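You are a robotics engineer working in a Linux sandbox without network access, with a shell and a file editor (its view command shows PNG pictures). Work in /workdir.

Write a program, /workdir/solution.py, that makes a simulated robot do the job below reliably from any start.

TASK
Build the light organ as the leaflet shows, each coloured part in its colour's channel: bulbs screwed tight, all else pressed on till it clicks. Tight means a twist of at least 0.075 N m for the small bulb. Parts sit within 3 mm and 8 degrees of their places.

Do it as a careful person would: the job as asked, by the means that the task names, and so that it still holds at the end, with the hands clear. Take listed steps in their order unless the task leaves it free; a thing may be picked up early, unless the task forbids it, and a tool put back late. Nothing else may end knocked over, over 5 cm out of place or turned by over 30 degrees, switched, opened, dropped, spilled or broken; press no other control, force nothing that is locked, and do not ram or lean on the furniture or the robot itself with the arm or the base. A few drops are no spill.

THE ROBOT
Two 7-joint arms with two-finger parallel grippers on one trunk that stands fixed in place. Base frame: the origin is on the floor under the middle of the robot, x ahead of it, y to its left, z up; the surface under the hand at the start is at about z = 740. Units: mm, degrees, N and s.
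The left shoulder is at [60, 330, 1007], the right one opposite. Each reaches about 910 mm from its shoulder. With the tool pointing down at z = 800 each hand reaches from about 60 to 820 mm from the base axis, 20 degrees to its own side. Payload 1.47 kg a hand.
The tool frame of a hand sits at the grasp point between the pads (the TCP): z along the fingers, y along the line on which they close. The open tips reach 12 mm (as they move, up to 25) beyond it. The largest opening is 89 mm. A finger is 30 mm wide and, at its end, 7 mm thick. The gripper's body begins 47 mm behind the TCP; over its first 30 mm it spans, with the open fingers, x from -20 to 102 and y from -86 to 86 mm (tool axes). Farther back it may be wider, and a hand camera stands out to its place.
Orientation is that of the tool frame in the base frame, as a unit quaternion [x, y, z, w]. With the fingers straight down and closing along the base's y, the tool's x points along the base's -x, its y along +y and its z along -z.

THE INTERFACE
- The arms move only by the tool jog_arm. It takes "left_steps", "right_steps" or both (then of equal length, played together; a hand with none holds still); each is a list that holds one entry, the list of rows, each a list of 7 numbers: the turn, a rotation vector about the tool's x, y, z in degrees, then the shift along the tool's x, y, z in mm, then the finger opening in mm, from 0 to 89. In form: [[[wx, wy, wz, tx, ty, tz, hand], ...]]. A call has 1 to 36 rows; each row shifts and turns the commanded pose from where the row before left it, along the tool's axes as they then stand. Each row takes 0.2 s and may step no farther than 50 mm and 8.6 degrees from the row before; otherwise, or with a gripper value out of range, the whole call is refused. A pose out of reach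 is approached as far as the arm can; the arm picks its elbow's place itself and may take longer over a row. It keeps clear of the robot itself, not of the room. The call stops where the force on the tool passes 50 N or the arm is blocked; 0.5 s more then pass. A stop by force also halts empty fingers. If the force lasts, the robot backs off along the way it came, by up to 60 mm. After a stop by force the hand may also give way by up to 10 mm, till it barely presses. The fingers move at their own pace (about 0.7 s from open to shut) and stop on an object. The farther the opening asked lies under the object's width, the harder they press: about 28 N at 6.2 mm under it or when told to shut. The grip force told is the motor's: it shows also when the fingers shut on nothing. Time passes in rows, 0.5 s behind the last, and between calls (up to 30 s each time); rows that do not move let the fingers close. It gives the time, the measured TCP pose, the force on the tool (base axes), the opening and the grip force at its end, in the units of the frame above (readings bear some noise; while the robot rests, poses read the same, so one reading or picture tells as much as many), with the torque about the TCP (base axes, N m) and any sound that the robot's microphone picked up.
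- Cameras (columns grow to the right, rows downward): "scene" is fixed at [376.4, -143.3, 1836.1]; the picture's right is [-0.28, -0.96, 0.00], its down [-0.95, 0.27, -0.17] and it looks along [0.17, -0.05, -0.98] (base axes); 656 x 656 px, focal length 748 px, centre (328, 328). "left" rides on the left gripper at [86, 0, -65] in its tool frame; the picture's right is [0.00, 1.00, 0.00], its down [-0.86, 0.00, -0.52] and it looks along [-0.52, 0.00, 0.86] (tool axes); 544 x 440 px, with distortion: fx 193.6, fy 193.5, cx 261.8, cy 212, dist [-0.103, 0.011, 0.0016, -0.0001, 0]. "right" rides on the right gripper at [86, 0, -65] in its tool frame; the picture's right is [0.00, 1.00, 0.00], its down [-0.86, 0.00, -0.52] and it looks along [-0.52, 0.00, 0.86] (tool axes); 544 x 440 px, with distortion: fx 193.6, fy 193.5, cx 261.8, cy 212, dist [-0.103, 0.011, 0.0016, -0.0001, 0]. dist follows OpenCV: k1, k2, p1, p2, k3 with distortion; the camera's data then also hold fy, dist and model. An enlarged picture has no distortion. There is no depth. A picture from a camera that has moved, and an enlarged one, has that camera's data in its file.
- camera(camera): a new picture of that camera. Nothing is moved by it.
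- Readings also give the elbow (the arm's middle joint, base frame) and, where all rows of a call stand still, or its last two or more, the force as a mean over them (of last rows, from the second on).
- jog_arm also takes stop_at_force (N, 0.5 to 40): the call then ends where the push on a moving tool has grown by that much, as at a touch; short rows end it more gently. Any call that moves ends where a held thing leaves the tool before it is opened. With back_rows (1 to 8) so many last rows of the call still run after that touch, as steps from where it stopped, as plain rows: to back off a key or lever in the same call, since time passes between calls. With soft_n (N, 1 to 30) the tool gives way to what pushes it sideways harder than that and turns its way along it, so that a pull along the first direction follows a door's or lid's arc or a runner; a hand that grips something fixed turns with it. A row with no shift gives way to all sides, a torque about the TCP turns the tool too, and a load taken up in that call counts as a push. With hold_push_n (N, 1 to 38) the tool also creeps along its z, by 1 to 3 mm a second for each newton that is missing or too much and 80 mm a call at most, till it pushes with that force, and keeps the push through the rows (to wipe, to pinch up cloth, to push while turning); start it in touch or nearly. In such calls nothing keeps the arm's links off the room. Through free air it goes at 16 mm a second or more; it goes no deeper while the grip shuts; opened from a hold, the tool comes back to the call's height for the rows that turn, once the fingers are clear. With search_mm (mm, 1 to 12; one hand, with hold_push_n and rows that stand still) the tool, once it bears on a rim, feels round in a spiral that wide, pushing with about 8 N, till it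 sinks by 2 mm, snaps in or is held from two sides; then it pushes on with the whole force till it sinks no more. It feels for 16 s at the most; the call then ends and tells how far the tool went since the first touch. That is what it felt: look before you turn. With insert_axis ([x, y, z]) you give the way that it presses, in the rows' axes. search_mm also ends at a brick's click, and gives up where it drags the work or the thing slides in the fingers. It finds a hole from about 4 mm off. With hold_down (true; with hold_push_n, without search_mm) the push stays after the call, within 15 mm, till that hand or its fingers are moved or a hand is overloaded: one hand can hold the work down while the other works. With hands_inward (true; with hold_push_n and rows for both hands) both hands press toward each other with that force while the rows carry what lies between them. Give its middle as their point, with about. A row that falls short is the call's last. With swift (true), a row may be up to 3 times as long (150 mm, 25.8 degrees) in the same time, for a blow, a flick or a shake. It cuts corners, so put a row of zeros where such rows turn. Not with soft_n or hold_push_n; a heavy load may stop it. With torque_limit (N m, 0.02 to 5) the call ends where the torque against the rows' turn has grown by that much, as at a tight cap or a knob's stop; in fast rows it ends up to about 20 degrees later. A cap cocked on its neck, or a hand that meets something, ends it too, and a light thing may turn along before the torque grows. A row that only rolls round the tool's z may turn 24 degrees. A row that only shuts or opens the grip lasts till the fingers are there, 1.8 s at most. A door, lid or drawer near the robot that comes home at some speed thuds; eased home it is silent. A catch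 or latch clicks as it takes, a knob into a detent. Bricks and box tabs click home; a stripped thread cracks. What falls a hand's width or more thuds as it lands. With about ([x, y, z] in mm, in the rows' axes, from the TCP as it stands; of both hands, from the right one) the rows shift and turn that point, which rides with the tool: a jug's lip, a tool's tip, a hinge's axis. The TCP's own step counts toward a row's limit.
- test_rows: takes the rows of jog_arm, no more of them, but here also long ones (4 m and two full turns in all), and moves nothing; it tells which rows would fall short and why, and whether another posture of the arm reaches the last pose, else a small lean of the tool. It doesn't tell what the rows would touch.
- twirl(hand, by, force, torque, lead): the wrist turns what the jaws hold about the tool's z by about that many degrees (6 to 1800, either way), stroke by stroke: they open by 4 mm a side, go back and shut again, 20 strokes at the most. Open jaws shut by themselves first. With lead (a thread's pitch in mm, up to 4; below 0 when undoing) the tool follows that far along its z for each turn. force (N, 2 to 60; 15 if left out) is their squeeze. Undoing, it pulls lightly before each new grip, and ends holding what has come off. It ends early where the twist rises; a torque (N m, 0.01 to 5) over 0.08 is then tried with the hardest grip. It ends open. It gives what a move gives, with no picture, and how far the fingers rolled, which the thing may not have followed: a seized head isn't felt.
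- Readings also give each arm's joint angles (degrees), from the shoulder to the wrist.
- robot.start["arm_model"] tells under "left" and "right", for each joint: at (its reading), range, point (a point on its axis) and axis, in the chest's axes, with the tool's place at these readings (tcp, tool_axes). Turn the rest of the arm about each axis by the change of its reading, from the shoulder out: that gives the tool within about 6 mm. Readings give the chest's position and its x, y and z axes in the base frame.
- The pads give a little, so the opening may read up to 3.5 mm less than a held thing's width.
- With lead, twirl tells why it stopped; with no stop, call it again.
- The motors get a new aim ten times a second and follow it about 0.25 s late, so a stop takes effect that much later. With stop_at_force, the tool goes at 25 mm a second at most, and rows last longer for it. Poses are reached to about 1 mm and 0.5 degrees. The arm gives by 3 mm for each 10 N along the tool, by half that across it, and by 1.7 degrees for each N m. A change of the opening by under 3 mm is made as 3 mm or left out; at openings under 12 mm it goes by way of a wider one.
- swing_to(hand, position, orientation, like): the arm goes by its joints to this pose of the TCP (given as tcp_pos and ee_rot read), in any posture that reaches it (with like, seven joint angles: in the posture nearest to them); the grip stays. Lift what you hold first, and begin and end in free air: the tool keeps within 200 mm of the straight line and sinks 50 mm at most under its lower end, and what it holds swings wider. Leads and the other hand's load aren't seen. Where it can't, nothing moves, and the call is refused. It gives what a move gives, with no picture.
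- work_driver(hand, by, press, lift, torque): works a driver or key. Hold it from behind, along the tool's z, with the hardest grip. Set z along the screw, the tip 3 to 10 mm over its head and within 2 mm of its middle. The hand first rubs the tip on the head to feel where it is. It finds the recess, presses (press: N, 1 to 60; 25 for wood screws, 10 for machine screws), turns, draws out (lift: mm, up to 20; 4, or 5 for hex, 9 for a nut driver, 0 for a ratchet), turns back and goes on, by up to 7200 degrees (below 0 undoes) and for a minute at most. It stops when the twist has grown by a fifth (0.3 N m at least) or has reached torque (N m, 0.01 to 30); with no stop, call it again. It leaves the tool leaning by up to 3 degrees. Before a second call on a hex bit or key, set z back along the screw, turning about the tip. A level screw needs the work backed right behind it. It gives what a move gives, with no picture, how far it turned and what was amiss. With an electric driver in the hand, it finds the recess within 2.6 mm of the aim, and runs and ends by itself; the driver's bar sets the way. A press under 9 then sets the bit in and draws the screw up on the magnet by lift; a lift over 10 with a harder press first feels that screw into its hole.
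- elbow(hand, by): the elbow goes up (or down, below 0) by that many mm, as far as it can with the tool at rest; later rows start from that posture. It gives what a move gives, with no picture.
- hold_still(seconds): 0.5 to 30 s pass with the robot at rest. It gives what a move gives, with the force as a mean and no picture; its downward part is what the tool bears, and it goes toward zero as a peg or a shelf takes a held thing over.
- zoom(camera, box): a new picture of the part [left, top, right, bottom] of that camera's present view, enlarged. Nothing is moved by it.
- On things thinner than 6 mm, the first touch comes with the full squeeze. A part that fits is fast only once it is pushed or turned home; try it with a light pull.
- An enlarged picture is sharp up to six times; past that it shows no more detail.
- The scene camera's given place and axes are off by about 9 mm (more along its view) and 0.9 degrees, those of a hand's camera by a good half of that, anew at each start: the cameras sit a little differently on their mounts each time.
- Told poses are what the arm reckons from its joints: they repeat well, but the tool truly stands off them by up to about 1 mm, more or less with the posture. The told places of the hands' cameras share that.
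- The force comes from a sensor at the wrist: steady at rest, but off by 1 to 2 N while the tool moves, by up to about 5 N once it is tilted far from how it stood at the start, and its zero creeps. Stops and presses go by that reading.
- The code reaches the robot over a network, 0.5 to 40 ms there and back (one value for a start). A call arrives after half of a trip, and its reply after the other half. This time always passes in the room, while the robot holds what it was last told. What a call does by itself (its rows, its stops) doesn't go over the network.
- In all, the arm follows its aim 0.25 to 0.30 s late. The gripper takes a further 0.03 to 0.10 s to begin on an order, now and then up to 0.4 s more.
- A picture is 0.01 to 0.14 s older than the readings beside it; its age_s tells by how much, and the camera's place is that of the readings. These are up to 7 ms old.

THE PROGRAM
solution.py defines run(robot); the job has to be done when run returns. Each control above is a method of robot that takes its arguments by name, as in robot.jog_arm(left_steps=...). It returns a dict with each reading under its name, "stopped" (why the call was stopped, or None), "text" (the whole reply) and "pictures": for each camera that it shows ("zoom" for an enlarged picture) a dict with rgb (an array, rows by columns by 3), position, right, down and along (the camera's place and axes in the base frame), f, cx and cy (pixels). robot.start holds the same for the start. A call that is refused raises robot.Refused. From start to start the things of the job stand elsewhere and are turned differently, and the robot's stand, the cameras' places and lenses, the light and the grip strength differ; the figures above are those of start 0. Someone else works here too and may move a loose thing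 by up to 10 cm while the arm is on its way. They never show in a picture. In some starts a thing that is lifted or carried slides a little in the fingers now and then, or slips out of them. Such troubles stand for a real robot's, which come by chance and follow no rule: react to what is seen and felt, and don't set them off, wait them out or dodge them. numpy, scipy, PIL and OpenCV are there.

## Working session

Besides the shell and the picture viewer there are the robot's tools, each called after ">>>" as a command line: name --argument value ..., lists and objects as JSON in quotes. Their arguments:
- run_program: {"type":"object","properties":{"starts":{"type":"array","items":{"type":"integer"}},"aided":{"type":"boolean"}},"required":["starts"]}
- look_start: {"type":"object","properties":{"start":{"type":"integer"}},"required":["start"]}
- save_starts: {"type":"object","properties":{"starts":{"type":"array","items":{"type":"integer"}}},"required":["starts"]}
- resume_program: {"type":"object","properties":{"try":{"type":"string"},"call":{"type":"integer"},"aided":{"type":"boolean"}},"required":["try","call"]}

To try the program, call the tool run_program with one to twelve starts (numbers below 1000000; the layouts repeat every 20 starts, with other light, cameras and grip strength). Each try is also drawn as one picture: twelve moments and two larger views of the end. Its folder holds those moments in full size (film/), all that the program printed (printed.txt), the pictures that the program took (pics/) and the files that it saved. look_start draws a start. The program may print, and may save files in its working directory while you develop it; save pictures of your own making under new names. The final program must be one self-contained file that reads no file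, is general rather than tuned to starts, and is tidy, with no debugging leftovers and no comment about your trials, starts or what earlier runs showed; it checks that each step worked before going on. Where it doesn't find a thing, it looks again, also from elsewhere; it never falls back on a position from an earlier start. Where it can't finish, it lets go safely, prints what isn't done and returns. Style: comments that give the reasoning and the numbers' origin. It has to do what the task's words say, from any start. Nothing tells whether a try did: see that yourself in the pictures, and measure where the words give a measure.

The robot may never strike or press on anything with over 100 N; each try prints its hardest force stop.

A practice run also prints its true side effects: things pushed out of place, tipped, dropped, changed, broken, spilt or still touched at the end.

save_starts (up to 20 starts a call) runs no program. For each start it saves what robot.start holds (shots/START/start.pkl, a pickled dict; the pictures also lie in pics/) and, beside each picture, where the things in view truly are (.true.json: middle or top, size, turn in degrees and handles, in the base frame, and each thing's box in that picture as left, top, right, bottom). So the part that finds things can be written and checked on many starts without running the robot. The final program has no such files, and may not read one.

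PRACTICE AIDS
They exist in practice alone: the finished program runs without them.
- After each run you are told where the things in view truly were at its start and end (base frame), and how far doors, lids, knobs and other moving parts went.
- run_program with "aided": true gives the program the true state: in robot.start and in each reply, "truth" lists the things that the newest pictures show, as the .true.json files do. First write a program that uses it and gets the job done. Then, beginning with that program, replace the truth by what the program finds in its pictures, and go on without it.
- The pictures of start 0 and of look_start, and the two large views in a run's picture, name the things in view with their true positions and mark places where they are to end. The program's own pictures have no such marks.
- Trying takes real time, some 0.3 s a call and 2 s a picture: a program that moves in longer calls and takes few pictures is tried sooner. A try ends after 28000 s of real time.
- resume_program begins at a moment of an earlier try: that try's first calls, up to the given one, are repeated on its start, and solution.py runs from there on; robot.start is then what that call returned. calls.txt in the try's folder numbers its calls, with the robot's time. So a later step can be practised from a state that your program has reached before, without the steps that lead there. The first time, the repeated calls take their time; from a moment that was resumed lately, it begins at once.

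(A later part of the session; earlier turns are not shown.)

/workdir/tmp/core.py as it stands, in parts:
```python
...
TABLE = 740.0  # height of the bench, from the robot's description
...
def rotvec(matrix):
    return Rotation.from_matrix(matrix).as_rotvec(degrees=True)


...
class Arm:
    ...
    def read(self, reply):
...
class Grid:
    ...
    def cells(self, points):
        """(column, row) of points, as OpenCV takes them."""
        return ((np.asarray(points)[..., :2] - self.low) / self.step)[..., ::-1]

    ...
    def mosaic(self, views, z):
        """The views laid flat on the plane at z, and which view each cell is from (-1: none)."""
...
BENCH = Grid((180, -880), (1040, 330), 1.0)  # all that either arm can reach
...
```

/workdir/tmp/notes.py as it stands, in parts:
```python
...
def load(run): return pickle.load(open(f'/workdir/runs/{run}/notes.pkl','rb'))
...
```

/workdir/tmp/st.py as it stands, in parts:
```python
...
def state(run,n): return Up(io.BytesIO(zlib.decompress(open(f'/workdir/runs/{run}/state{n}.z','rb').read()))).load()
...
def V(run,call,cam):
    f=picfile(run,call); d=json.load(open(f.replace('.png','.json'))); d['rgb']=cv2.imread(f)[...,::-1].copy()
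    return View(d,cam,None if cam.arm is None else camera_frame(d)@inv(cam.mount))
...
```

View /workdir/tmp/a.png

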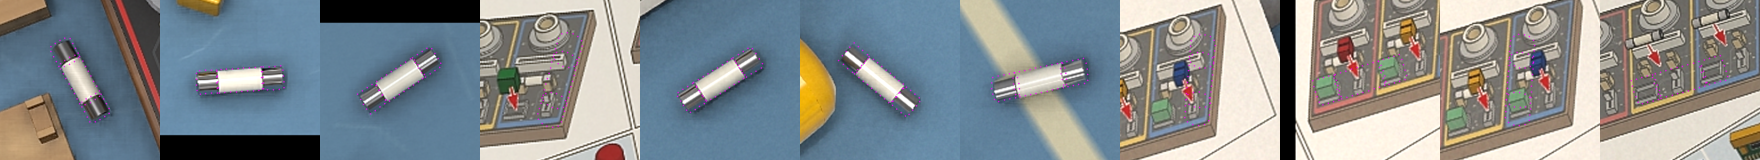

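>>> run_program --starts '[32,33,34,35,36,37,38,39,45,46,51,47]'

```text
start 32: the program ran to its end; ended at 1950 s after 1076 calls; force stops 0; side effects: none; picture: runs/019_start32/film.png
truly, at the start (base frame, mm): light organ base middle [506.0, -290.0, 761.0], turned 177.0 degrees; red filter card middle [711.0, -540.0, 745.0], turned 80.0 degrees; cartridge fuse middle [476.0, -75.0, 745.0], turned -60.0 degrees; lamp relay middle [382.0, 17.0, 748.0], turned -98.0 degrees; red fader cap middle [683.0, -383.0, 747.0], turned 4.0 degrees; small bulb middle [311.0, -146.0, 753.0], turned 160.0 degrees; red lamp dome middle [392.0, -455.0, 765.0], turned 5.0 degrees; yellow filter card middle [416.0, -119.0, 745.0], turned -44.0 degrees; cartridge fuse middle [339.0, -50.0, 745.0], turned -173.0 degrees; lamp relay middle [684.0, -195.0, 748.0], turned 139.0 degrees; yellow fader cap middle [740.0, -458.0, 747.0], turned 172.0 degrees; small bulb middle [763.0, -184.0, 753.0], turned 170.0 degrees; yellow lamp dome middle [707.0, -284.0, 765.0], turned 114.0 degrees; blue filter card middle [752.0, -399.0, 745.0], turned -73.0 degrees; cartridge fuse middle [554.0, 62.0, 751.0], turned -83.0 degrees; lamp relay middle [521.0, -32.0, 748.0], turned -118.0 degrees
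truly, at the end (base frame, mm): light organ base middle [504.0, -292.0, 761.0], turned 176.0 degrees; red filter card middle [575.0, -301.0, 786.0], turned -3.0 degrees; cartridge fuse middle [505.0, -268.0, 773.0], turned -4.0 degrees; lamp relay middle [595.0, -241.0, 772.0], turned -3.0 degrees; red fader cap middle [560.0, -241.0, 780.0], turned -4.0 degrees; small bulb middle [573.0, -344.0, 792.0], turned 18.0 degrees; red lamp dome middle [573.0, -344.0, 796.0], turned -175.0 degrees; yellow filter card middle [503.0, -297.0, 786.0], turned -3.0 degrees; cartridge fuse middle [577.0, -272.0, 773.0], turned 176.0 degrees; lamp relay middle [523.0, -237.0, 772.0], turned -4.0 degrees; yellow fader cap middle [488.0, -237.0, 780.0], turned 176.0 degrees; small bulb middle [501.0, -340.0, 792.0], turned 15.0 degrees; yellow lamp dome middle [501.0, -340.0, 796.0], turned 172.0 degrees; blue filter card middle [431.0, -292.0, 786.0], turned -3.0 degrees; cartridge fuse middle [434.0, -263.0, 773.0], turned -4.0 degrees; lamp relay middle [451.0, -232.0, 772.0], turned -4.0 degrees

start 33: the program ran to its end; ended at 2514 s after 1476 calls; force stops 0; side effects: none; picture: runs/019_start33/film.png
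truly, at the start (base frame, mm): light organ base middle [555.0, -310.0, 761.0], turned -91.0 degrees; red filter card middle [633.0, -686.0, 745.0], turned 156.0 degrees; cartridge fuse middle [530.0, -43.0, 745.0], turned 52.0 degrees; lamp relay middle [669.0, -195.0, 748.0], turned 166.0 degrees; red fader cap middle [300.0, -470.0, 747.0], turned 23.0 degrees; small bulb middle [735.0, -152.0, 753.0], turned 77.0 degrees; red lamp dome middle [819.0, -576.0, 765.0], turned -124.0 degrees; yellow filter card middle [417.0, -639.0, 745.0], turned -6.0 degrees; cartridge fuse middle [776.0, 0.0, 745.0], turned 167.0 degrees; lamp relay middle [689.0, -240.0, 748.0], turned 173.0 degrees; yellow fader cap middle [752.0, -239.0, 747.0], turned -87.0 degrees; small bulb middle [764.0, -338.0, 753.0], turned 104.0 degrees; yellow lamp dome middle [696.0, -451.0, 765.0], turned -72.0 degrees; blue filter card middle [697.0, -365.0, 745.0], turned 151.0 degrees; cartridge fuse middle [450.0, -110.0, 745.0], turned -123.0 degrees; lamp relay middle [352.0, -102.0, 748.0], turned -83.0 degrees
truly, at the end (base frame, mm): light organ base middle [554.0, -310.0, 761.0], turned -91.0 degrees; red filter card middle [560.0, -239.0, 786.0], turned 89.0 degrees; cartridge fuse middle [532.0, -238.0, 773.0], turned 89.0 degrees; lamp relay middle [499.0, -293.0, 772.0], turned 89.0 degrees; red fader cap middle [501.0, -256.0, 780.0], turned 89.0 degrees; small bulb middle [604.0, -239.0, 791.0], turned -103.0 degrees; red lamp dome middle [604.0, -239.0, 796.0], turned 77.0 degrees; yellow filter card middle [559.0, -310.0, 786.0], turned 89.0 degrees; cartridge fuse middle [530.0, -310.0, 773.0], turned 89.0 degrees; lamp relay middle [497.0, -365.0, 772.0], turned -91.0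 degrees; yellow fader cap middle [500.0, -328.0, 780.0], turned -91.0 degrees; small bulb middle [602.0, -311.0, 792.0], turned -92.0 degrees; yellow lamp dome middle [602.0, -311.0, 796.0], turned 92.0 degrees; blue filter card middle [558.0, -382.0, 786.0], turned -91.0 degrees; cartridge fuse middle [529.0, -382.0, 773.0], turned -91.0 degrees; lamp relay middle [500.0, -221.0, 772.0], turned 89.0 degrees

start 34: the program ran to its end; ended at 1966 s after 1094 calls; force stops 0; side effects: none; picture: runs/019_start34/film.png
truly, at the start (base frame, mm): light organ base middle [578.0, -340.0, 761.0], turned -90.0 degrees; red filter card middle [455.0, -461.0, 745.0], turned 175.0 degrees; cartridge fuse middle [404.0, -273.0, 745.0], turned 142.0 degrees; lamp relay middle [493.0, -104.0, 748.0], turned 127.0 degrees; red fader cap middle [445.0, -407.0, 747.0], turned -30.0 degrees; small bulb middle [337.0, -191.0, 753.0], turned 138.0 degrees; red lamp dome middle [706.0, -618.0, 765.0], turned 118.0 degrees; yellow filter card middle [331.0, -487.0, 745.0], turned 24.0 degrees; cartridge fuse middle [726.0, -136.0, 745.0], turned -130.0 degrees; lamp relay middle [399.0, -125.0, 748.0], turned 13.0 degrees; yellow fader cap middle [740.0, -474.0, 747.0], turned 135.0 degrees; small bulb middle [798.0, -10.0, 753.0], turned -162.0 degrees; yellow lamp dome middle [731.0, -219.0, 765.0], turned -100.0 degrees; blue filter card middle [619.0, -666.0, 745.0], turned 95.0 degrees; cartridge fuse middle [513.0, -38.0, 745.0], turned -90.0 degrees; lamp relay middle [418.0, -218.0, 748.0], turned 51.0 degrees
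truly, at the end (base frame, mm): light organ base middle [578.0, -340.0, 761.0], turned -90.0 degrees; red filter card middle [584.0, -268.0, 787.0], turned 90.0 degrees; cartridge fuse middle [555.0, -268.0, 773.0], turned 90.0 degrees; lamp relay middle [522.0, -396.0, 772.0], turned -90.0 degrees; red fader cap middle [525.0, -287.0, 780.0], turned 90.0 degrees; small bulb middle [626.0, -412.0, 791.0], turned -87.0 degrees; red lamp dome middle [627.0, -268.0, 796.0], turned 94.0 degrees; yellow filter card middle [583.0, -340.0, 786.0], turned -90.0 degrees; cartridge fuse middle [554.0, -412.0, 773.0], turned -90.0 degrees; lamp relay middle [523.0, -324.0, 772.0], turned 90.0 degrees; yellow fader cap middle [524.0, -359.0, 780.0], turned -90.0 degrees; small bulb middle [626.0, -340.0, 792.0], turned -70.0 degrees; yellow lamp dome middle [626.0, -340.0, 796.0], turned 95.0 degrees; blue filter card middle [583.0, -412.0, 786.0], turned -90.0 degrees; cartridge fuse middle [554.0, -340.0, 773.0], turned -90.0 degrees; lamp relay middle [523.0, -252.0, 772.0], turned 90.0 degrees

start 35: the program ran to its end; ended at 2003 s after 1118 calls; force stops 0; side effects: none; picture: runs/019_start35/film.png
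truly, at the start (base frame, mm): light organ base middle [582.0, -245.0, 761.0], turned -90.0 degrees; red filter card middle [757.0, -205.0, 745.0], turned -149.0 degrees; cartridge fuse middle [529.0, 68.0, 745.0], turned -113.0 degrees; lamp relay middle [663.0, 90.0, 748.0], turned -136.0 degrees; red fader cap middle [619.0, -595.0, 747.0], turned -180.0 degrees; small bulb middle [598.0, 29.0, 753.0], turned 55.0 degrees; red lamp dome middle [713.0, -533.0, 765.0], turned -171.0 degrees; yellow filter card middle [357.0, -401.0, 745.0], turned -101.0 degrees; cartridge fuse middle [768.0, -112.0, 745.0], turned -92.0 degrees; lamp relay middle [749.0, -269.0, 748.0], turned -174.0 degrees; yellow fader cap middle [425.0, -464.0, 747.0], turned -97.0 degrees; small bulb middle [435.0, 23.0, 753.0], turned -9.0 degrees; yellow lamp dome middle [456.0, -291.0, 765.0], turned -89.0 degrees; blue filter card middle [728.0, -367.0, 745.0], turned 26.0 degrees; cartridge fuse middle [433.0, -347.0, 745.0], turned -168.0 degrees; lamp relay middle [360.0, -215.0, 748.0], turned 126.0 degrees
truly, at the end (base frame, mm): light organ base middle [582.0, -245.0, 761.0], turned -90.0 degrees; red filter card middle [587.0, -173.0, 786.0], turned 90.0 degrees; cartridge fuse middle [558.0, -317.0, 773.0], turned -90.0 degrees; lamp relay middle [526.0, -301.0, 772.0], turned 90.0 degrees; red fader cap middle [528.0, -192.0, 780.0], turned -90.0 degrees; small bulb middle [630.0, -173.0, 792.0], turned -83.0 degrees; red lamp dome middle [630.0, -173.0, 796.0], turned 101.0 degrees; yellow filter card middle [587.0, -245.0, 786.0], turned 90.0 degrees; cartridge fuse middle [558.0, -245.0, 773.0], turned -90.0 degrees; lamp relay middle [527.0, -157.0, 772.0], turned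 90.0 degrees; yellow fader cap middle [528.0, -264.0, 780.0], turned 90.0 degrees; small bulb middle [630.0, -245.0, 791.0], turned -98.0 degrees; yellow lamp dome middle [630.0, -245.0, 796.0], turned 102.0 degrees; blue filter card middle [587.0, -317.0, 787.0], turned 90.0 degrees; cartridge fuse middle [558.0, -173.0, 773.0], turned 90.0 degrees; lamp relay middle [526.0, -229.0, 772.0], turned 90.0 degrees

start 36: the program ran to its end; ended at 2120 s after 1229 calls; force stops 0; side effects: none; picture: runs/019_start36/film.png
truly, at the start (base frame, mm): light organ base middle [578.0, -240.0, 761.0], turned -90.0 degrees; red filter card middle [735.0, -287.0, 745.0], turned 172.0 degrees; cartridge fuse middle [639.0, 109.0, 745.0], turned -80.0 degrees; lamp relay middle [775.0, 54.0, 748.0], turned 97.0 degrees; red fader cap middle [566.0, -478.0, 747.0], turned 128.0 degrees; small bulb middle [587.0, 32.0, 753.0], turned 93.0 degrees; red lamp dome middle [783.0, -561.0, 765.0], turned 19.0 degrees; yellow filter card middle [742.0, -216.0, 745.0], turned -81.0 degrees; cartridge fuse middle [369.0, -43.0, 745.0], turned 20.0 degrees; lamp relay middle [378.0, -155.0, 748.0], turned -17.0 degrees; yellow fader cap middle [457.0, -359.0, 747.0], turned 96.0 degrees; small bulb middle [464.0, 81.0, 753.0], turned -49.0 degrees; yellow lamp dome middle [507.0, -567.0, 765.0], turned -76.0 degrees; blue filter card middle [744.0, -109.0, 745.0], turned 111.0 degrees; cartridge fuse middle [733.0, -354.0, 745.0], turned 15.0 degrees; lamp relay middle [475.0, 20.0, 748.0], turned 52.0 degrees
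truly, at the end (base frame, mm): light organ base middle [578.0, -241.0, 761.0], turned -90.0 degrees; red filter card middle [584.0, -169.0, 786.0], turned 90.0 degrees; cartridge fuse middle [554.0, -241.0, 773.0], turned -90.0 degrees; lamp relay middle [522.0, -225.0, 772.0], turned 90.0 degrees; red fader cap middle [525.0, -188.0, 780.0], turned 89.0 degrees; small bulb middle [626.0, -241.0, 791.0], turned -83.0 degrees; red lamp dome middle [627.0, -169.0, 796.0], turned 78.0 degrees; yellow filter card middle [584.0, -241.0, 786.0], turned -91.0 degrees; cartridge fuse middle [555.0, -169.0, 773.0], turned -90.0 degrees; lamp relay middle [523.0, -153.0, 772.0], turned 90.0 degrees; yellow fader cap middle [524.0, -260.0, 780.0], turned 89.0 degrees; small bulb middle [626.0, -313.0, 792.0], turned -78.0 degrees; yellow lamp dome middle [626.0, -241.0, 796.0], turned 78.0 degrees; blue filter card middle [583.0, -313.0, 786.0], turned 90.0 degrees; cartridge fuse middle [554.0, -313.0, 773.0], turned 90.0 degrees; lamp relay middle [522.0, -297.0, 772.0], turned 90.0 degrees

start 37: the program ran to its end; ended at 2299 s after 1338 calls; force stops 1, the hardest at 50 N; side effects: none; picture: runs/019_start37/film.png
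truly, at the start (base frame, mm): light organ base middle [550.0, -211.0, 761.0], turned -179.0 degrees; red filter card middle [396.0, -329.0, 745.0], turned 171.0 degrees; cartridge fuse middle [730.0, 53.0, 745.0], turned 175.0 degrees; lamp relay middle [777.0, -45.0, 748.0], turned -114.0 degrees; red fader cap middle [779.0, -394.0, 747.0], turned 29.0 degrees; small bulb middle [616.0, 72.0, 753.0], turned 81.0 degrees; red lamp dome middle [763.0, -242.0, 765.0], turned 85.0 degrees; yellow filter card middle [775.0, -335.0, 745.0], turned 128.0 degrees; cartridge fuse middle [370.0, -261.0, 745.0], turned 31.0 degrees; lamp relay middle [719.0, 4.0, 748.0], turned -149.0 degrees; yellow fader cap middle [370.0, -179.0, 747.0], turned -170.0 degrees; small bulb middle [765.0, -124.0, 753.0], turned -110.0 degrees; yellow lamp dome middle [682.0, -425.0, 765.0], turned 36.0 degrees; blue filter card middle [710.0, -323.0, 745.0], turned -82.0 degrees; cartridge fuse middle [710.0, -198.0, 745.0], turned 87.0 degrees; lamp relay middle [463.0, 17.0, 748.0], turned -71.0 degrees
truly, at the end (base frame, mm): light organ base middle [548.0, -213.0, 761.0], turned -180.0 degrees; red filter card middle [620.0, -218.0, 786.0], turned 1.0 degrees; cartridge fuse middle [475.0, -190.0, 773.0], turned -180.0 degrees; lamp relay middle [564.0, -157.0, 772.0], turned 1.0 degrees; red fader cap middle [601.0, -159.0, 780.0], turned 1.0 degrees; small bulb middle [476.0, -262.0, 792.0], turned 9.0 degrees; red lamp dome middle [620.0, -261.0, 796.0], turned -175.0 degrees; yellow filter card middle [548.0, -218.0, 786.0], turned 1.0 degrees; cartridge fuse middle [548.0, -189.0, 773.0], turned -180.0 degrees; lamp relay middle [636.0, -156.0, 772.0], turned 0.0 degrees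; yellow fader cap middle [529.0, -159.0, 780.0], turned -179.0 degrees; small bulb middle [620.0, -261.0, 792.0], turned -10.0 degrees; yellow lamp dome middle [548.0, -261.0, 796.0], turned 177.0 degrees; blue filter card middle [476.0, -219.0, 786.0], turned 1.0 degrees; cartridge fuse middle [619.0, -189.0, 773.0], turned -180.0 degrees; lamp relay middle [492.0, -158.0, 772.0], turned 1.0 degrees

start 38: the program ran to its end; ended at 1867 s after 1045 calls; force stops 0; side effects: none; picture: runs/019_start38/film.png
truly, at the start (base frame, mm): light organ base middle [373.0, -255.0, 761.0], turned 82.0 degrees; red filter card middle [681.0, -395.0, 745.0], turned 138.0 degrees; cartridge fuse middle [484.0, -38.0, 745.0], turned -115.0 degrees; lamp relay middle [733.0, 25.0, 748.0], turned -128.0 degrees; red fader cap middle [538.0, -295.0, 747.0], turned -78.0 degrees; small bulb middle [407.0, -33.0, 753.0], turned -33.0 degrees; red lamp dome middle [734.0, -274.0, 765.0], turned -14.0 degrees; yellow filter card middle [757.0, -643.0, 745.0], turned 44.0 degrees; cartridge fuse middle [601.0, -212.0, 745.0], turned -110.0 degrees; lamp relay middle [594.0, 27.0, 748.0], turned -138.0 degrees; yellow fader cap middle [691.0, -657.0, 747.0], turned 98.0 degrees; small bulb middle [549.0, -42.0, 753.0], turned -21.0 degrees; yellow lamp dome middle [714.0, -481.0, 765.0], turned -17.0 degrees; blue filter card middle [336.0, -441.0, 745.0], turned 20.0 degrees; cartridge fuse middle [653.0, -308.0, 745.0], turned 108.0 degrees; lamp relay middle [739.0, -164.0, 748.0], turned -71.0 degrees
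truly, at the end (base frame, mm): light organ base middle [370.0, -255.0, 761.0], turned 83.0 degrees; red filter card middle [356.0, -325.0, 786.0], turned 83.0 degrees; cartridge fuse middle [403.0, -187.0, 773.0], turned -97.0 degrees; lamp relay middle [433.0, -206.0, 772.0], turned 83.0 degrees; red fader cap middle [417.0, -314.0, 780.0], turned -97.0 degrees; small bulb middle [332.0, -177.0, 792.0], turned -92.0 degrees; red lamp dome middle [313.0, -320.0, 796.0], turned 78.0 degrees; yellow filter card middle [365.0, -254.0, 787.0], turned 83.0 degrees; cartridge fuse middle [394.0, -258.0, 773.0], turned -97.0 degrees; lamp relay middle [414.0, -349.0, 772.0], turned 82.0 degrees; yellow fader cap middle [426.0, -243.0, 780.0], turned 83.0 degrees; small bulb middle [322.0, -248.0, 792.0], turned -91.0 degrees; yellow lamp dome middle [322.0, -248.0, 796.0], turned 78.0 degrees; blue filter card middle [375.0, -183.0, 786.0], turned 83.0 degrees; cartridge fuse middle [384.0, -330.0, 773.0], turned 83.0 degrees; lamp relay middle [423.0, -278.0, 772.0], turned 83.0 degrees

start 39: the program ran to its end; ended at 2177 s after 1238 calls; force stops 1, the hardest at 50 N; side effects: none; picture: runs/019_start39/film.png
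truly, at the start (base frame, mm): light organ base middle [620.0, -259.0, 761.0], turned -168.0 degrees; red filter card middle [653.0, -605.0, 745.0], turned 144.0 degrees; cartridge fuse middle [459.0, -223.0, 745.0], turned 124.0 degrees; lamp relay middle [455.0, -93.0, 748.0], turned -159.0 degrees; red fader cap middle [463.0, -382.0, 747.0], turned 43.0 degrees; small bulb middle [738.0, -62.0, 753.0], turned -96.0 degrees; red lamp dome middle [507.0, -559.0, 765.0], turned -142.0 degrees; yellow filter card middle [334.0, -443.0, 745.0], turned 88.0 degrees; cartridge fuse middle [627.0, 83.0, 745.0], turned 84.0 degrees; lamp relay middle [385.0, -32.0, 748.0], turned 167.0 degrees; yellow fader cap middle [762.0, -500.0, 747.0], turned -19.0 degrees; small bulb middle [565.0, 48.0, 753.0], turned -120.0 degrees; yellow lamp dome middle [719.0, -418.0, 765.0], turned 109.0 degrees; blue filter card middle [781.0, -570.0, 745.0], turned -11.0 degrees; cartridge fuse middle [339.0, -145.0, 745.0], turned 33.0 degrees; lamp relay middle [787.0, -219.0, 748.0], turned 49.0 degrees
truly, at the end (base frame, mm): light organ base middle [619.0, -269.0, 761.0], turned -170.0 degrees; red filter card middle [690.0, -262.0, 787.0], turned 10.0 degrees; cartridge fuse middle [685.0, -234.0, 773.0], turned 10.0 degrees; lamp relay middle [625.0, -211.0, 772.0], turned 10.0 degrees; red fader cap middle [662.0, -207.0, 780.0], turned 10.0 degrees; small bulb middle [627.0, -317.0, 792.0], turned 1.0 degrees; red lamp dome middle [698.0, -304.0, 796.0], turned 1.0 degrees; yellow filter card middle [619.0, -274.0, 786.0], turned 10.0 degrees; cartridge fuse middle [543.0, -258.0, 773.0], turned 10.0 degrees; lamp relay middle [696.0, -199.0, 772.0], turned 10.0 degrees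; yellow fader cap middle [591.0, -219.0, 780.0], turned 10.0 degrees; small bulb middle [556.0, -329.0, 792.0], turned -171.0 degrees; yellow lamp dome middle [627.0, -317.0, 796.0], turned 14.0 degrees; blue filter card middle [548.0, -287.0, 786.0], turned 10.0 degrees; cartridge fuse middle [614.0, -246.0, 774.0], turned 10.0 degrees; lamp relay middle [554.0, -224.0, 772.0], turned 10.0 degrees

start 45: the program ran to its end; ended at 1908 s after 1089 calls; force stops 0; side effects: none; picture: runs/019_start45/film.png
truly, at the start (base frame, mm): light organ base middle [546.0, -236.0, 761.0], turned -90.0 degrees; red filter card middle [492.0, -500.0, 745.0], turned -162.0 degrees; cartridge fuse middle [773.0, -73.0, 745.0], turned 158.0 degrees; lamp relay middle [565.0, 5.0, 748.0], turned -151.0 degrees; red fader cap middle [547.0, -540.0, 747.0], turned -154.0 degrees; small bulb middle [352.0, -52.0, 753.0], turned -133.0 degrees; red lamp dome middle [681.0, -593.0, 765.0], turned -73.0 degrees; yellow filter card middle [409.0, -289.0, 745.0], turned -56.0 degrees; cartridge fuse middle [547.0, 53.0, 745.0], turned -38.0 degrees; lamp relay middle [349.0, -140.0, 748.0], turned 142.0 degrees; yellow fader cap middle [686.0, -312.0, 747.0], turned 172.0 degrees; small bulb middle [466.0, 37.0, 753.0], turned -65.0 degrees; yellow lamp dome middle [764.0, -345.0, 765.0], turned -81.0 degrees; blue filter card middle [718.0, -426.0, 745.0], turned 164.0 degrees; cartridge fuse middle [712.0, -31.0, 745.0], turned 177.0 degrees; lamp relay middle [407.0, -107.0, 748.0], turned -89.0 degrees
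truly, at the end (base frame, mm): light organ base middle [545.0, -237.0, 761.0], turned -90.0 degrees; red filter card middle [550.0, -165.0, 786.0], turned 90.0 degrees; cartridge fuse middle [521.0, -237.0, 773.0], turned 90.0 degrees; lamp relay middle [489.0, -149.0, 772.0], turned 90.0 degrees; red fader cap middle [491.0, -184.0, 780.0], turned -91.0 degrees; small bulb middle [593.0, -237.0, 791.0], turned -87.0 degrees; red lamp dome middle [593.0, -165.0, 796.0], turned 97.0 degrees; yellow filter card middle [550.0, -237.0, 786.0], turned 90.0 degrees; cartridge fuse middle [521.0, -165.0, 773.0], turned -90.0 degrees; lamp relay middle [488.0, -293.0, 772.0], turned 90.0 degrees; yellow fader cap middle [491.0, -256.0, 780.0], turned -91.0 degrees; small bulb middle [592.0, -309.0, 792.0], turned -82.0 degrees; yellow lamp dome middle [593.0, -237.0, 796.0], turned 96.0 degrees; blue filter card middle [549.0, -309.0, 786.0], turned 90.0 degrees; cartridge fuse middle [520.0, -309.0, 773.0], turned 90.0 degrees; lamp relay middle [489.0, -221.0, 772.0], turned 90.0 degrees

start 46: the program ran to its end; ended at 1881 s after 1108 calls; force stops 0; side effects: none; picture: runs/019_start46/film.png
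truly, at the start (base frame, mm): light organ base middle [576.0, -251.0, 761.0], turned 0.0 degrees; red filter card middle [608.0, -527.0, 745.0], turned 157.0 degrees; cartridge fuse middle [527.0, -135.0, 745.0], turned 0.0 degrees; lamp relay middle [443.0, 79.0, 748.0], turned 166.0 degrees; red fader cap middle [787.0, -511.0, 747.0], turned 44.0 degrees; small bulb middle [358.0, -198.0, 753.0], turned 85.0 degrees; red lamp dome middle [504.0, -565.0, 765.0], turned 94.0 degrees; yellow filter card middle [767.0, -377.0, 745.0], turned 19.0 degrees; cartridge fuse middle [505.0, 93.0, 745.0], turned 96.0 degrees; lamp relay middle [420.0, -58.0, 748.0], turned -168.0 degrees; yellow fader cap middle [406.0, -484.0, 747.0], turned 136.0 degrees; small bulb middle [584.0, 3.0, 753.0], turned 84.0 degrees; yellow lamp dome middle [707.0, -539.0, 765.0], turned -135.0 degrees; blue filter card middle [332.0, -375.0, 745.0], turned -69.0 degrees; cartridge fuse middle [439.0, 28.0, 745.0], turned -36.0 degrees; lamp relay middle [703.0, 21.0, 748.0], turned -103.0 degrees
truly, at the end (base frame, mm): light organ base middle [575.0, -251.0, 761.0], turned 0.0 degrees; red filter card middle [503.0, -246.0, 786.0], turned -1.0 degrees; cartridge fuse middle [502.0, -275.0, 773.0], turned 0.0 degrees; lamp relay middle [559.0, -307.0, 772.0], turned 0.0 degrees; red fader cap middle [522.0, -305.0, 780.0], turned 0.0 degrees; small bulb middle [647.0, -204.0, 792.0], turned 10.0 degrees; red lamp dome middle [503.0, -203.0, 796.0], turned -174.0 degrees; yellow filter card middle [575.0, -246.0, 787.0], turned 0.0 degrees; cartridge fuse middle [646.0, -276.0, 773.0], turned 180.0 degrees; lamp relay middle [487.0, -306.0, 772.0], turned 0.0 degrees; yellow fader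 cap middle [594.0, -305.0, 780.0], turned 180.0 degrees; small bulb middle [503.0, -203.0, 792.0], turned 11.0 degrees; yellow lamp dome middle [575.0, -203.0, 796.0], turned -175.0 degrees; blue filter card middle [647.0, -247.0, 787.0], turned 0.0 degrees; cartridge fuse middle [574.0, -275.0, 773.0], turned 0.0 degrees; lamp relay middle [631.0, -308.0, 772.0], turned -1.0 degrees

start 51: the program ran to its end; ended at 1956 s after 1111 calls; force stops 1, the hardest at 50 N; side effects: none; picture: runs/019_start51/film.png
truly, at the start (base frame, mm): light organ base middle [602.0, -233.0, 761.0], turned -90.0 degrees; red filter card middle [332.0, -374.0, 745.0], turned -150.0 degrees; cartridge fuse middle [738.0, -28.0, 745.0], turned -6.0 degrees; lamp relay middle [360.0, 84.0, 748.0], turned -97.0 degrees; red fader cap middle [733.0, -311.0, 747.0], turned -43.0 degrees; small bulb middle [715.0, 39.0, 753.0], turned 81.0 degrees; red lamp dome middle [430.0, -289.0, 765.0], turned -153.0 degrees; yellow filter card middle [661.0, -424.0, 745.0], turned -91.0 degrees; cartridge fuse middle [445.0, 28.0, 745.0], turned -67.0 degrees; lamp relay middle [532.0, 3.0, 748.0], turned 10.0 degrees; yellow fader cap middle [471.0, -385.0, 747.0], turned -79.0 degrees; small bulb middle [765.0, -122.0, 753.0], turned -74.0 degrees; yellow lamp dome middle [738.0, -450.0, 765.0], turned 125.0 degrees; blue filter card middle [526.0, -591.0, 745.0], turned -69.0 degrees; cartridge fuse middle [440.0, -78.0, 745.0], turned -132.0 degrees; lamp relay middle [777.0, -216.0, 748.0], turned -29.0 degrees
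truly, at the end (base frame, mm): light organ base middle [600.0, -233.0, 761.0], turned -90.0 degrees; red filter card middle [604.0, -161.0, 786.0], turned 90.0 degrees; cartridge fuse middle [576.0, -305.0, 773.0], turned -90.0 degrees; lamp relay middle [543.0, -145.0, 772.0], turned 90.0 degrees; red fader cap middle [546.0, -180.0, 780.0], turned 90.0 degrees; small bulb middle [648.0, -305.0, 792.0], turned -80.0 degrees; red lamp dome middle [648.0, -161.0, 796.0], turned 87.0 degrees; yellow filter card middle [605.0, -233.0, 787.0], turned 91.0 degrees; cartridge fuse middle [576.0, -161.0, 773.0], turned -90.0 degrees; lamp relay middle [544.0, -289.0, 772.0], turned 90.0 degrees; yellow fader cap middle [546.0, -252.0, 780.0], turned 90.0 degrees; small bulb middle [648.0, -161.0, 792.0], turned -92.0 degrees; yellow lamp dome middle [648.0, -233.0, 796.0], turned 87.0 degrees; blue filter card middle [605.0, -305.0, 786.0], turned 91.0 degrees; cartridge fuse middle [576.0, -233.0, 773.0], turned -90.0 degrees; lamp relay middle [544.0, -217.0, 772.0], turned 90.0 degrees

start 47: the program ran to its end; ended at 2083 s after 1200 calls; force stops 0; side effects: none; picture: runs/019_start47/film.png
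truly, at the start (base frame, mm): light organ base middle [628.0, -214.0, 761.0], turned -174.0 degrees; red filter card middle [356.0, -439.0, 745.0], turned -67.0 degrees; cartridge fuse middle [400.0, -110.0, 745.0], turned 104.0 degrees; lamp relay middle [391.0, -37.0, 748.0], turned 73.0 degrees; red fader cap middle [662.0, -452.0, 747.0], turned -77.0 degrees; small bulb middle [772.0, -58.0, 753.0], turned -48.0 degrees; red lamp dome middle [666.0, -387.0, 773.0], turned -87.0 degrees; yellow filter card middle [463.0, -212.0, 745.0], turned 72.0 degrees; cartridge fuse middle [524.0, 31.0, 745.0], turned 46.0 degrees; lamp relay middle [591.0, -16.0, 748.0], turned 19.0 degrees; yellow fader cap middle [455.0, -433.0, 747.0], turned -81.0 degrees; small bulb middle [750.0, 5.0, 753.0], turned -38.0 degrees; yellow lamp dome middle [740.0, -511.0, 765.0], turned 107.0 degrees; blue filter card middle [417.0, -293.0, 745.0], turned -38.0 degrees; cartridge fuse middle [775.0, 84.0, 745.0], turned -162.0 degrees; lamp relay middle [460.0, -134.0, 748.0], turned -149.0 degrees
truly, at the end (base frame, mm): light organ base middle [626.0, -214.0, 761.0], turned -175.0 degrees; red filter card middle [699.0, -213.0, 786.0], turned 5.0 degrees; cartridge fuse middle [695.0, -184.0, 773.0], turned -175.0 degrees; lamp relay middle [709.0, -150.0, 772.0], turned 5.0 degrees; red fader cap middle [674.0, -156.0, 780.0], turned 6.0 degrees; small bulb middle [703.0, -255.0, 792.0], turned 23.0 degrees; red lamp dome middle [703.0, -255.0, 796.0], turned 17.0 degrees; yellow filter card middle [627.0, -219.0, 786.0], turned 6.0 degrees; cartridge fuse middle [552.0, -197.0, 773.0], turned -175.0 degrees; lamp relay middle [637.0, -157.0, 772.0], turned 6.0 degrees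; yellow fader cap middle [602.0, -163.0, 780.0], turned 5.0 degrees; small bulb middle [631.0, -262.0, 792.0], turned 26.0 degrees; yellow lamp dome middle [631.0, -262.0, 796.0], turned -179.0 degrees; blue filter card middle [555.0, -226.0, 786.0], turned 6.0 degrees; cartridge fuse middle [624.0, -191.0, 773.0], turned -175.0 degrees; lamp relay middle [565.0, -164.0, 772.0], turned 5.0 degrees
```

```bash
cd /workdir; grep -E "^The |While|Stopped|AGAIN|NOT HOME|Traceback|Error|^  \[|MISSING" runs/019_start*/log.txt | sed 's/runs.019_//; s/.log.txt//' | cut -c1-170; grep stock runs/019_start*/log.txt | cut -c10-250
```

```text
start32:The relay of the yellow channel: the fingers closed to 0.0 mm instead of 19
start32:MISSING []
start33:The relay of the yellow channel: the fingers closed to 0.0 mm instead of 25
start33:The fader cap of the yellow channel: the fingers closed to 24.8 mm instead of 18
start33:The fader cap of the yellow channel: the right arm cannot swing there: it found no way there; nothing moved
start33:The bulb of the blue channel: the right arm fell short by 64 mm: None
start33:The bulb of the blue channel: it is not where it was
start33:The filter card of the yellow channel: the right arm cannot swing there: it found no way there; nothing moved
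start33:MISSING []
start34:MISSING []
start35:  [642 jog_arm t=1232.4] stopped in row 4 (right hand): the held thing left the tool; the commanded pose is now the measured one
start35:The filter card of the red channel: it has slipped out of the fingers
start35:  AGAIN @773
start35:  AGAIN @1004
start35:MISSING []
start36:The fuse of the blue channel: it is not where it was
start36:  [880 jog_arm t=1571.1] stopped in row 14 (left hand): the held thing left the tool; the commanded pose is now the measured one
start36:  [880 heard] thud
start36:The filter card of the yellow channel: it has slipped out of the fingers
start36:  AGAIN @1056
start36:MISSING []
start37:  [404 jog_arm t=635.1] stopped in row 10 (right hand): the held thing left the tool; the commanded pose is now the measured one
start37:  [404 heard] thud
start37:The fader cap of the red channel: it has slipped out of the fingers
start37:The fader cap of the yellow channel: it is not where it was
start37:The fader cap of the yellow channel: it is not where it was
start37:The fader cap of the yellow channel: the right arm cannot swing there: it found no way there; nothing moved
start37:  [921 jog_arm t=1631.3] stopped in row 13 (left hand): the held thing left the tool; the commanded pose is now the measured one
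start37:  [921 heard] thud
start37:The filter card of the red channel: it has slipped out of the fingers
start37:The filter card of the red channel: the fingers closed to 0.0 mm instead of 44
start37:  [1144 jog_arm t=1973.8] stopped in row 3 (right hand): the force on the tool passed its limit at 50 N (the readings are from after the stop); the commanded pose
start37:MISSING []
start38:MISSING []
start39:  AGAIN @650
start39:  NOT HOME @678
start39:  [681 twirl t=1149.3] it has come off its thread and is still held
start39:The bulb of the yellow channel: it did not go home
start39:The filter card of the red channel: the fingers closed to 0.0 mm instead of 44
start39:  [966 jog_arm t=1757.0] stopped in row 3 (right hand): the force on the tool passed its limit at 50 N (the readings are from after the stop); the commanded pose 
start39:MISSING []
start45:The relay of the blue channel: the left arm fell short by 93 mm: None
start45:  AGAIN @469
start45:  AGAIN @480
start45:MISSING []
start46:MISSING []
start47:The fuse of the blue channel: the fingers closed to 0.0 mm instead of 38
start47:The filter card of the yellow channel: it is not where it seemed to be
start47:MISSING []
start51:The relay of the yellow channel: the fingers closed to 0.0 mm instead of 19
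start51:  [760 jog_arm t=1393.0] stopped in row 3 (right hand): the force on the tool passed its limit at 50 N (the readings are from after the stop); the commanded pose 
start51:MISSING []
start32/log.txt:  stock 18 [('fuse', [601.0, 155.0], 0.6)] @44
start33/log.txt:  stock 6 [('bulb', [660.0, 70.0], 0.7), ('bulb', [748.0, 58.0], 0.64), ('fuse', [600.0, 187.0], 0.66)] @44
start34/log.txt:  stock 18 [('yellow fader cap', [540.0, 92.0], 0.42)] @44
start35/log.txt:  stock 18 [('fuse', [530.0, 68.0], 0.8), ('fuse', [600.0, 261.0], 0.62), ('fuse', [651.0, 261.0], 0.61)] @44
start36/log.txt:  stock 17 [('yellow filter card', [743.0, -216.0], 0.78), ('fuse', [639.0, 110.0], 0.71), ('fuse', [734.0, -354.0], 0.64), ('fuse', [651.0, 205.0], 0.64), ('fuse', [600.0, 205.0], 0.61)] @44
start37/log.txt:  stock 17 [] @44
start38/log.txt:  stock 18 [('yellow fader cap', [540.0, 86.0], 0.57)] @44
start39/log.txt:  stock 18 [('yellow fader cap', [541.0, 136.0], 0.52)] @44
start45/log.txt:  stock 18 [] @44
start46/log.txt:  stock 17 [('yellow fader cap', [408.0, -485.0], 0.64)] @40
start47/log.txt:  stock 17 [('relay', [450.0, -208.0], 0.44)] @44
start51/log.txt:  stock 19 [('yellow filter card', [660.0, -424.0], 0.71), ('fuse', [609.0, 299.0], 0.77), ('yellow fader cap', [540.0, 192.0], 0.52)] @44
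```

```bash
cd /workdir && cp -r src tmp/src_v5 && sed -n 1,16p runs/019_start33/log.txt | cut -c1-200; cat > tmp/t19.py <<'EOF'
exec(open('/workdir/tmp/st.py').read())
ims=[]
for run in sys.argv[1:]:
    n=min(int(re.findall(r'state(\d+)',f)[0]) for f in glob.glob(f'/workdir/runs/{run}/state*.z'))
    job=state(run,n); tiles=[V(run,k,job.scene) for k in range(n-10,n-1)]
    rgb,source=BENCH.mosaic(tiles,TABLE+10)
    for p in job.loose: cv2.circle(rgb,tuple(BENCH.cells(p.centre).astype(int)),int(p.kind.radius)+6,(255,0,255),2)
    ims.append(rgb[::-1,::-1][150:,100:1100]); print(run,job.scene.gain,job.scene.error[:3,3],rotvec(job.scene.error[:3,:3]))
ims=[cv2.resize(np.clip(im,0,255).astype(np.uint8),None,fx=.75,fy=.75,interpolation=cv2.INTER_AREA) for im in ims]
cv2.imwrite('/workdir/tmp/a.png',np.vstack([np.hstack(ims[i:i+2]) for i in range(0,len(ims),2)])[...,::-1])
EOF
sed -n 33,46p runs/019_start33/calls.txt; python3 tmp/t19.py 019_start33 019_start37 019_start47 019_start46
```

```text
  cal right -150 0.92 @14
  cal right -75 0.98 @16
  cal right 0 0.95 @18
  cal right 75 0.98 @20
  cal right 150 0.88 @22
  cal left -150 1 @25
  cal left -60 1 @27
  cal left 0 0.98 @29
  cal left 60 0.95 @31
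  cal left 150 1 @33
  spread 0.85 0.75 0.83 0.64 0.64 1.05 0.66 0.67 0.32 0.74 @34
  overview 0.39 @44
  stock 6 [('bulb', [660.0, 70.0], 0.7), ('bulb', [748.0, 58.0], 0.64), ('fuse', [600.0, 187.0], 0.66)] @44
  board [554.9 -308.7 762.1] -90.61 @44
fuse 0 t=46.9 @44
  candidates 531,-44:0.99 778,-2:0.97 451,-110:0.85 600,187:0.36 1035,-550:0.63 @44
33 42.7 s zoom
34 46.9 s swing_to
35 51.0 s zoom
36 51.1 s zoom
37 51.2 s zoom
38 51.2 s zoom
39 51.3 s zoom
40 51.4 s zoom
41 51.4 s zoom
42 51.5 s zoom
43 51.6 s zoom
44 51.6 s zoom
45 66.9 s jog_arm
46 67.0 s zoomTraceback (most recent call last):
  File "/workdir/tmp/t19.py", line 5, in <module>
    job=state(run,n); tiles=[V(run,k,job.scene) for k in range(n-10,n-1)]
                             ~^^^^^^^^^^^^^^^^^
  File "<string>", line 17, in V
  File "<string>", line 15, in picfile
ValueError: 34 is not in list
```

View /workdir/tmp/a.png

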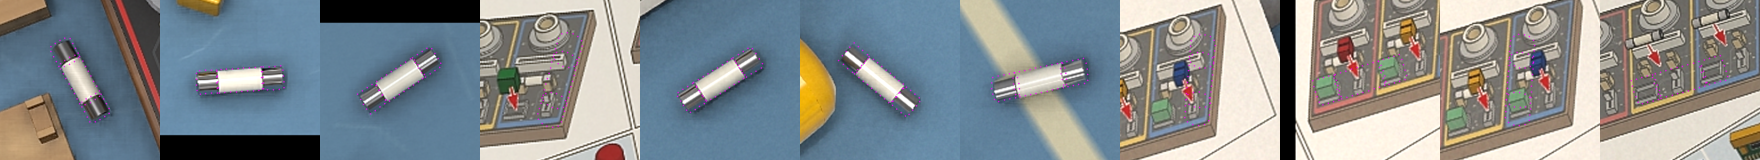

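```bash
cd /workdir && sed -i 's/range(n-10,n-1)/range(n-9,n)/' tmp/t19.py && python3 tmp/t19.py 019_start33 019_start37 019_start47 019_start46
```

```text
019_start33 [1.08 1.05 1.02] [-5.2  -3.25 11.98] [-0.58 -0.55  0.23]
019_start37 [0.99 0.98 0.96] [ 8.02 -3.98  7.71] [-0.38  0.08  0.15]
019_start47 [0.95 1.01 1.02] [6.16 8.86 2.14] [-0.06  0.3  -0.71]
019_start46 [0.9  0.92 0.94] [-5.2   3.77 17.17] [-0.47  0.57 -0.18]
```

View /workdir/tmp/a.png

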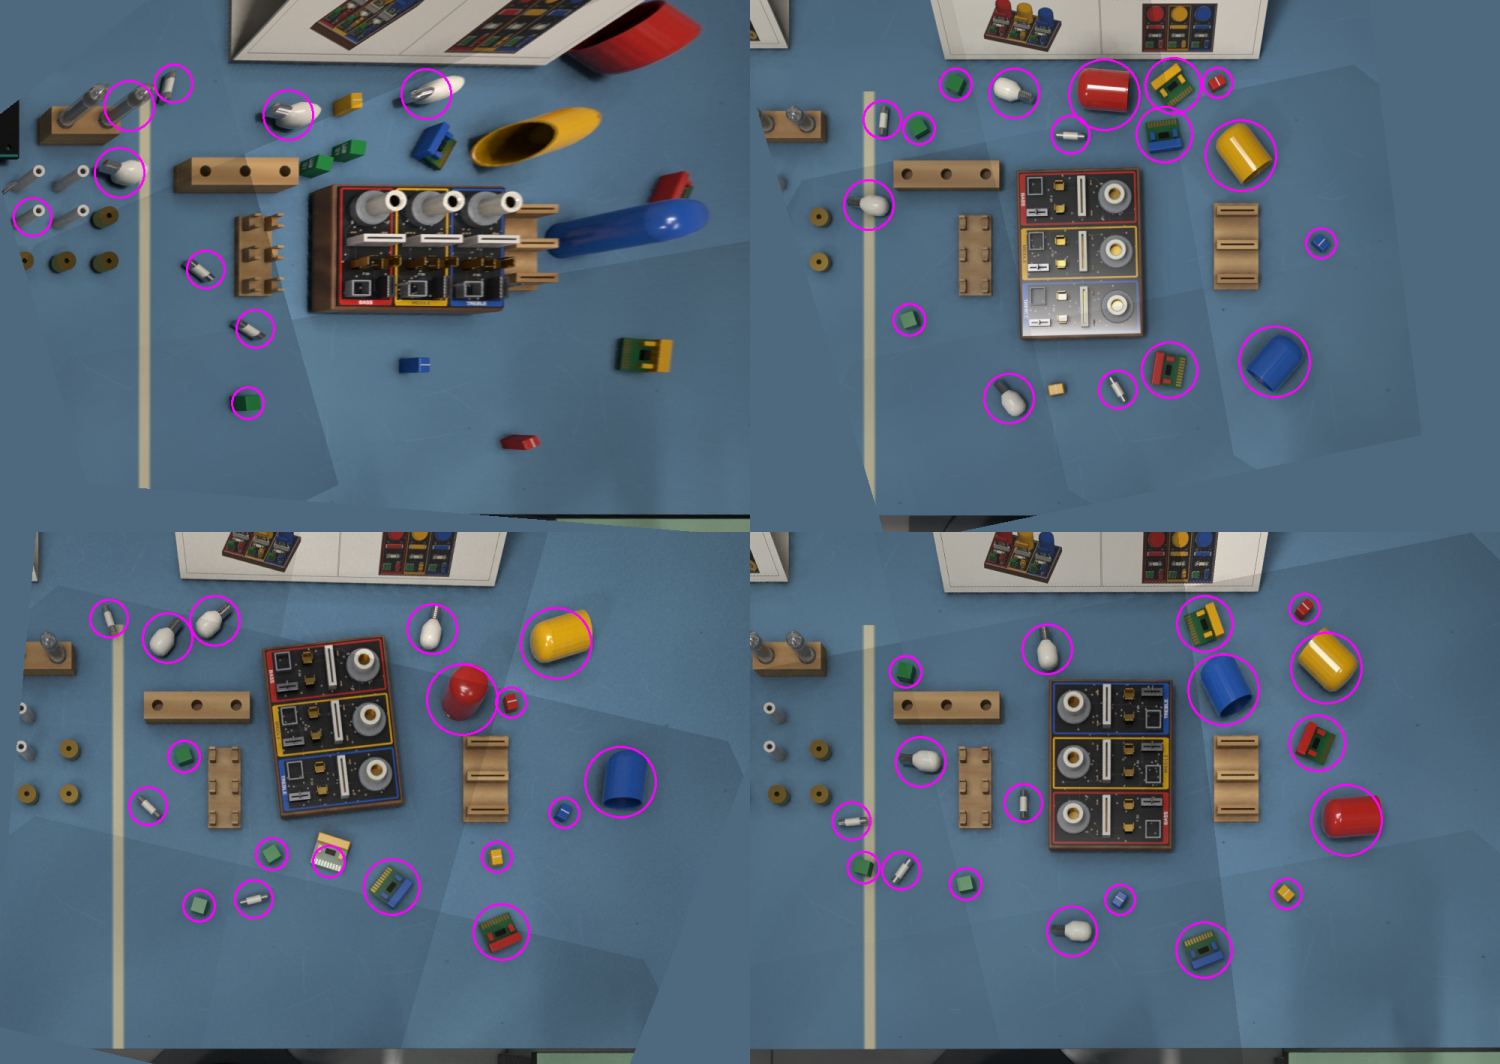

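```bash
cd /workdir && ls runs/019_start33/pics | head -5; cat > tmp/cams.py <<'EOF'
import glob,json,numpy as np,re
np.set_printoptions(suppress=True,precision=2)
D={}
for f in glob.glob('/workdir/runs/*/pics/000_scene.json')+glob.glob('/workdir/shots/*/pics/000_scene.json'):
    s=int(re.findall(r'(?:start|shots/)(\d+)',f)[0]); D[s]=json.load(open(f))
R=[]
for s,d in D.items():
    p=np.array(d['position']); sl=lambda q:np.degrees(np.arctan2(np.hypot(*(np.array(q)-p[:2])),p[2]-740))
    R.append((sl([550,-250]),s,p,d['f'],d.get('width',0),sl([750,-600]),sl([750,100])))
for r in sorted(R,key=lambda r:-r[0]): print(r[1],'slant %.0f'%r[0],r[2],'f',round(r[3]),'far %.0f %.0f'%r[5:])
EOF
python3 tmp/cams.py | head -60
```

```text
000_left.json
000_left.png
000_right.json
000_right.png
000_scene.json
33 slant 62 [ 346.   605.8 1217. ] f 773 far 69 54
23 slant 42 [  27.4 -973.7 1739.1] f 901 far 39 52
32 slant 40 [  -9.6 -984.3 1852.6] f 901 far 37 50
51 slant 36 [ 268.7  509.7 1844.4] f 901 far 48 30
3 slant 35 [ 344.3 -788.2 1569.7] f 687 far 28 50
36 slant 22 [ 257.2 -552.1 1801.7] f 575 far 25 38
28 slant 21 [ 161.  -253.1 1743.2] f 699 far 34 34
26 slant 20 [ 207.4 -112.1 1730.2] f 614 far 36 30
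11 slant 20 [ 187.1 -209.9 1736.8] f 742 far 34 33
29 slant 20 [ 225.2 -459.8 1804.9] f 740 far 27 36
12 slant 19 [ 369.4 -557.  1771.7] f 563 far 20 36
18 slant 19 [ 183.4 -254.6 1823.1] f 894 far 31 32
19 slant 19 [ 263.2  106.2 2100.2] f 901 far 32 20
46 slant 19 [ 214.3 -259.5 1743.5] f 583 far 32 33
21 slant 18 [ 415.4 -559.4 1772.1] f 661 far 18 36
24 slant 18 [ 214.  -176.4 1794.5] f 762 far 33 30
4 slant 18 [ 208.1 -224.4 1797.1] f 802 far 32 31
20 slant 18 [  99.1 -209.1 2136.9] f 901 far 29 27
47 slant 18 [ 238.  -164.1 1753. ] f 732 far 34 30
14 slant 17 [ 309.   -50.8 1759.8] f 799 far 35 25
17 slant 16 [ 351.2   -1.  1881.6] f 901 far 32 20
31 slant 15 [ 193.7 -295.2 2107.6] f 897 far 25 27
15 slant 15 [ 345.2  -85.2 1746.4] f 773 far 33 24
35 slant 15 [ 353.6 -421.1 1746.9] f 693 far 23 33
10 slant 14 [ 284.8 -218.1 1779.7] f 712 far 30 28
34 slant 14 [ 306.4 -143.2 1785.6] f 726 far 31 26
13 slant 14 [ 294.6 -146.3 1862.1] f 734 far 30 25
2 slant 13 [ 341.1 -121.4 1775.1] f 743 far 31 24
38 slant 12 [ 307.6 -227.3 1851.6] f 848 far 27 26
5 slant 12 [ 406.9 -414.7 1768.8] f 650 far 21 31
39 slant 12 [ 340.6 -165.  1810.2] f 728 far 29 24
16 slant 12 [ 323.2 -316.9 1865.5] f 696 far 24 28
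9 slant 12 [ 324.9 -284.4 1856.3] f 569 far 25 27
25 slant 11 [ 419.5 -404.8 1772.4] f 646 far 20 30
45 slant 11 [ 424.8  -94.7 1761.6] f 763 far 30 20
30 slant 11 [ 365.5 -326.  1800.3] f 728 far 24 28
6 slant 11 [ 381.6 -153.5 1779.2] f 714 far 29 23
0 slant 11 [ 376.4 -143.3 1836.1] f 748 far 28 22
37 slant 10 [ 359.2 -275.3 1782.1] f 872 far 26 27
27 slant 10 [ 367.  -246.7 1796.3] f 738 far 26 26
1 slant 10 [ 380.4 -194.4 1771. ] f 680 far 28 25
22 slant 10 [ 382.7 -189.2 1791. ] f 740 far 28 24
8 slant 9 [ 395.9 -190.2 1803.1] f 735 far 27 23
7 slant 8 [ 399.6 -234.  1802.2] f 739 far 26 25
```

>>> save_starts --starts '[1000,1001,1002,1003,1004,1005,1006,1007,1008,1009,1010,1011,1012,1013,1014,1015,1016,1017,1018,1019]'

```text
shots/1000: start.pkl, pics/000_scene.true.json, pics/000_right.true.json, pics/000_left.true.json
shots/1001: start.pkl, pics/000_scene.true.json, pics/000_right.true.json, pics/000_left.true.json
shots/1002: start.pkl, pics/000_scene.true.json, pics/000_right.true.json, pics/000_left.true.json
shots/1003: start.pkl, pics/000_scene.true.json, pics/000_right.true.json, pics/000_left.true.json
shots/1004: start.pkl, pics/000_scene.true.json, pics/000_right.true.json, pics/000_left.true.json
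shots/1005: start.pkl, pics/000_scene.true.json, pics/000_right.true.json, pics/000_left.true.json
shots/1006: start.pkl, pics/000_scene.true.json, pics/000_right.true.json, pics/000_left.true.json
shots/1007: start.pkl, pics/000_scene.true.json, pics/000_right.true.json, pics/000_left.true.json
shots/1008: start.pkl, pics/000_scene.true.json, pics/000_right.true.json, pics/000_left.true.json
shots/1009: start.pkl, pics/000_scene.true.json, pics/000_right.true.json, pics/000_left.true.json
shots/1010: start.pkl, pics/000_scene.true.json, pics/000_right.true.json, pics/000_left.true.json
shots/1011: start.pkl, pics/000_scene.true.json, pics/000_right.true.json, pics/000_left.true.json
shots/1012: start.pkl, pics/000_scene.true.json, pics/000_right.true.json, pics/000_left.true.json
shots/1013: start.pkl, pics/000_scene.true.json, pics/000_right.true.json, pics/000_left.true.json
shots/1014: start.pkl, pics/000_scene.true.json, pics/000_right.true.json, pics/000_left.true.json
shots/1015: start.pkl, pics/000_scene.true.json, pics/000_right.true.json, pics/000_left.true.json
shots/1016: start.pkl, pics/000_scene.true.json, pics/000_right.true.json, pics/000_left.true.json
shots/1017: start.pkl, pics/000_scene.true.json, pics/000_right.true.json, pics/000_left.true.json
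shots/1018: start.pkl, pics/000_scene.true.json, pics/000_right.true.json, pics/000_left.true.json
shots/1019: start.pkl, pics/000_scene.true.json, pics/000_right.true.json, pics/000_left.true.json
```

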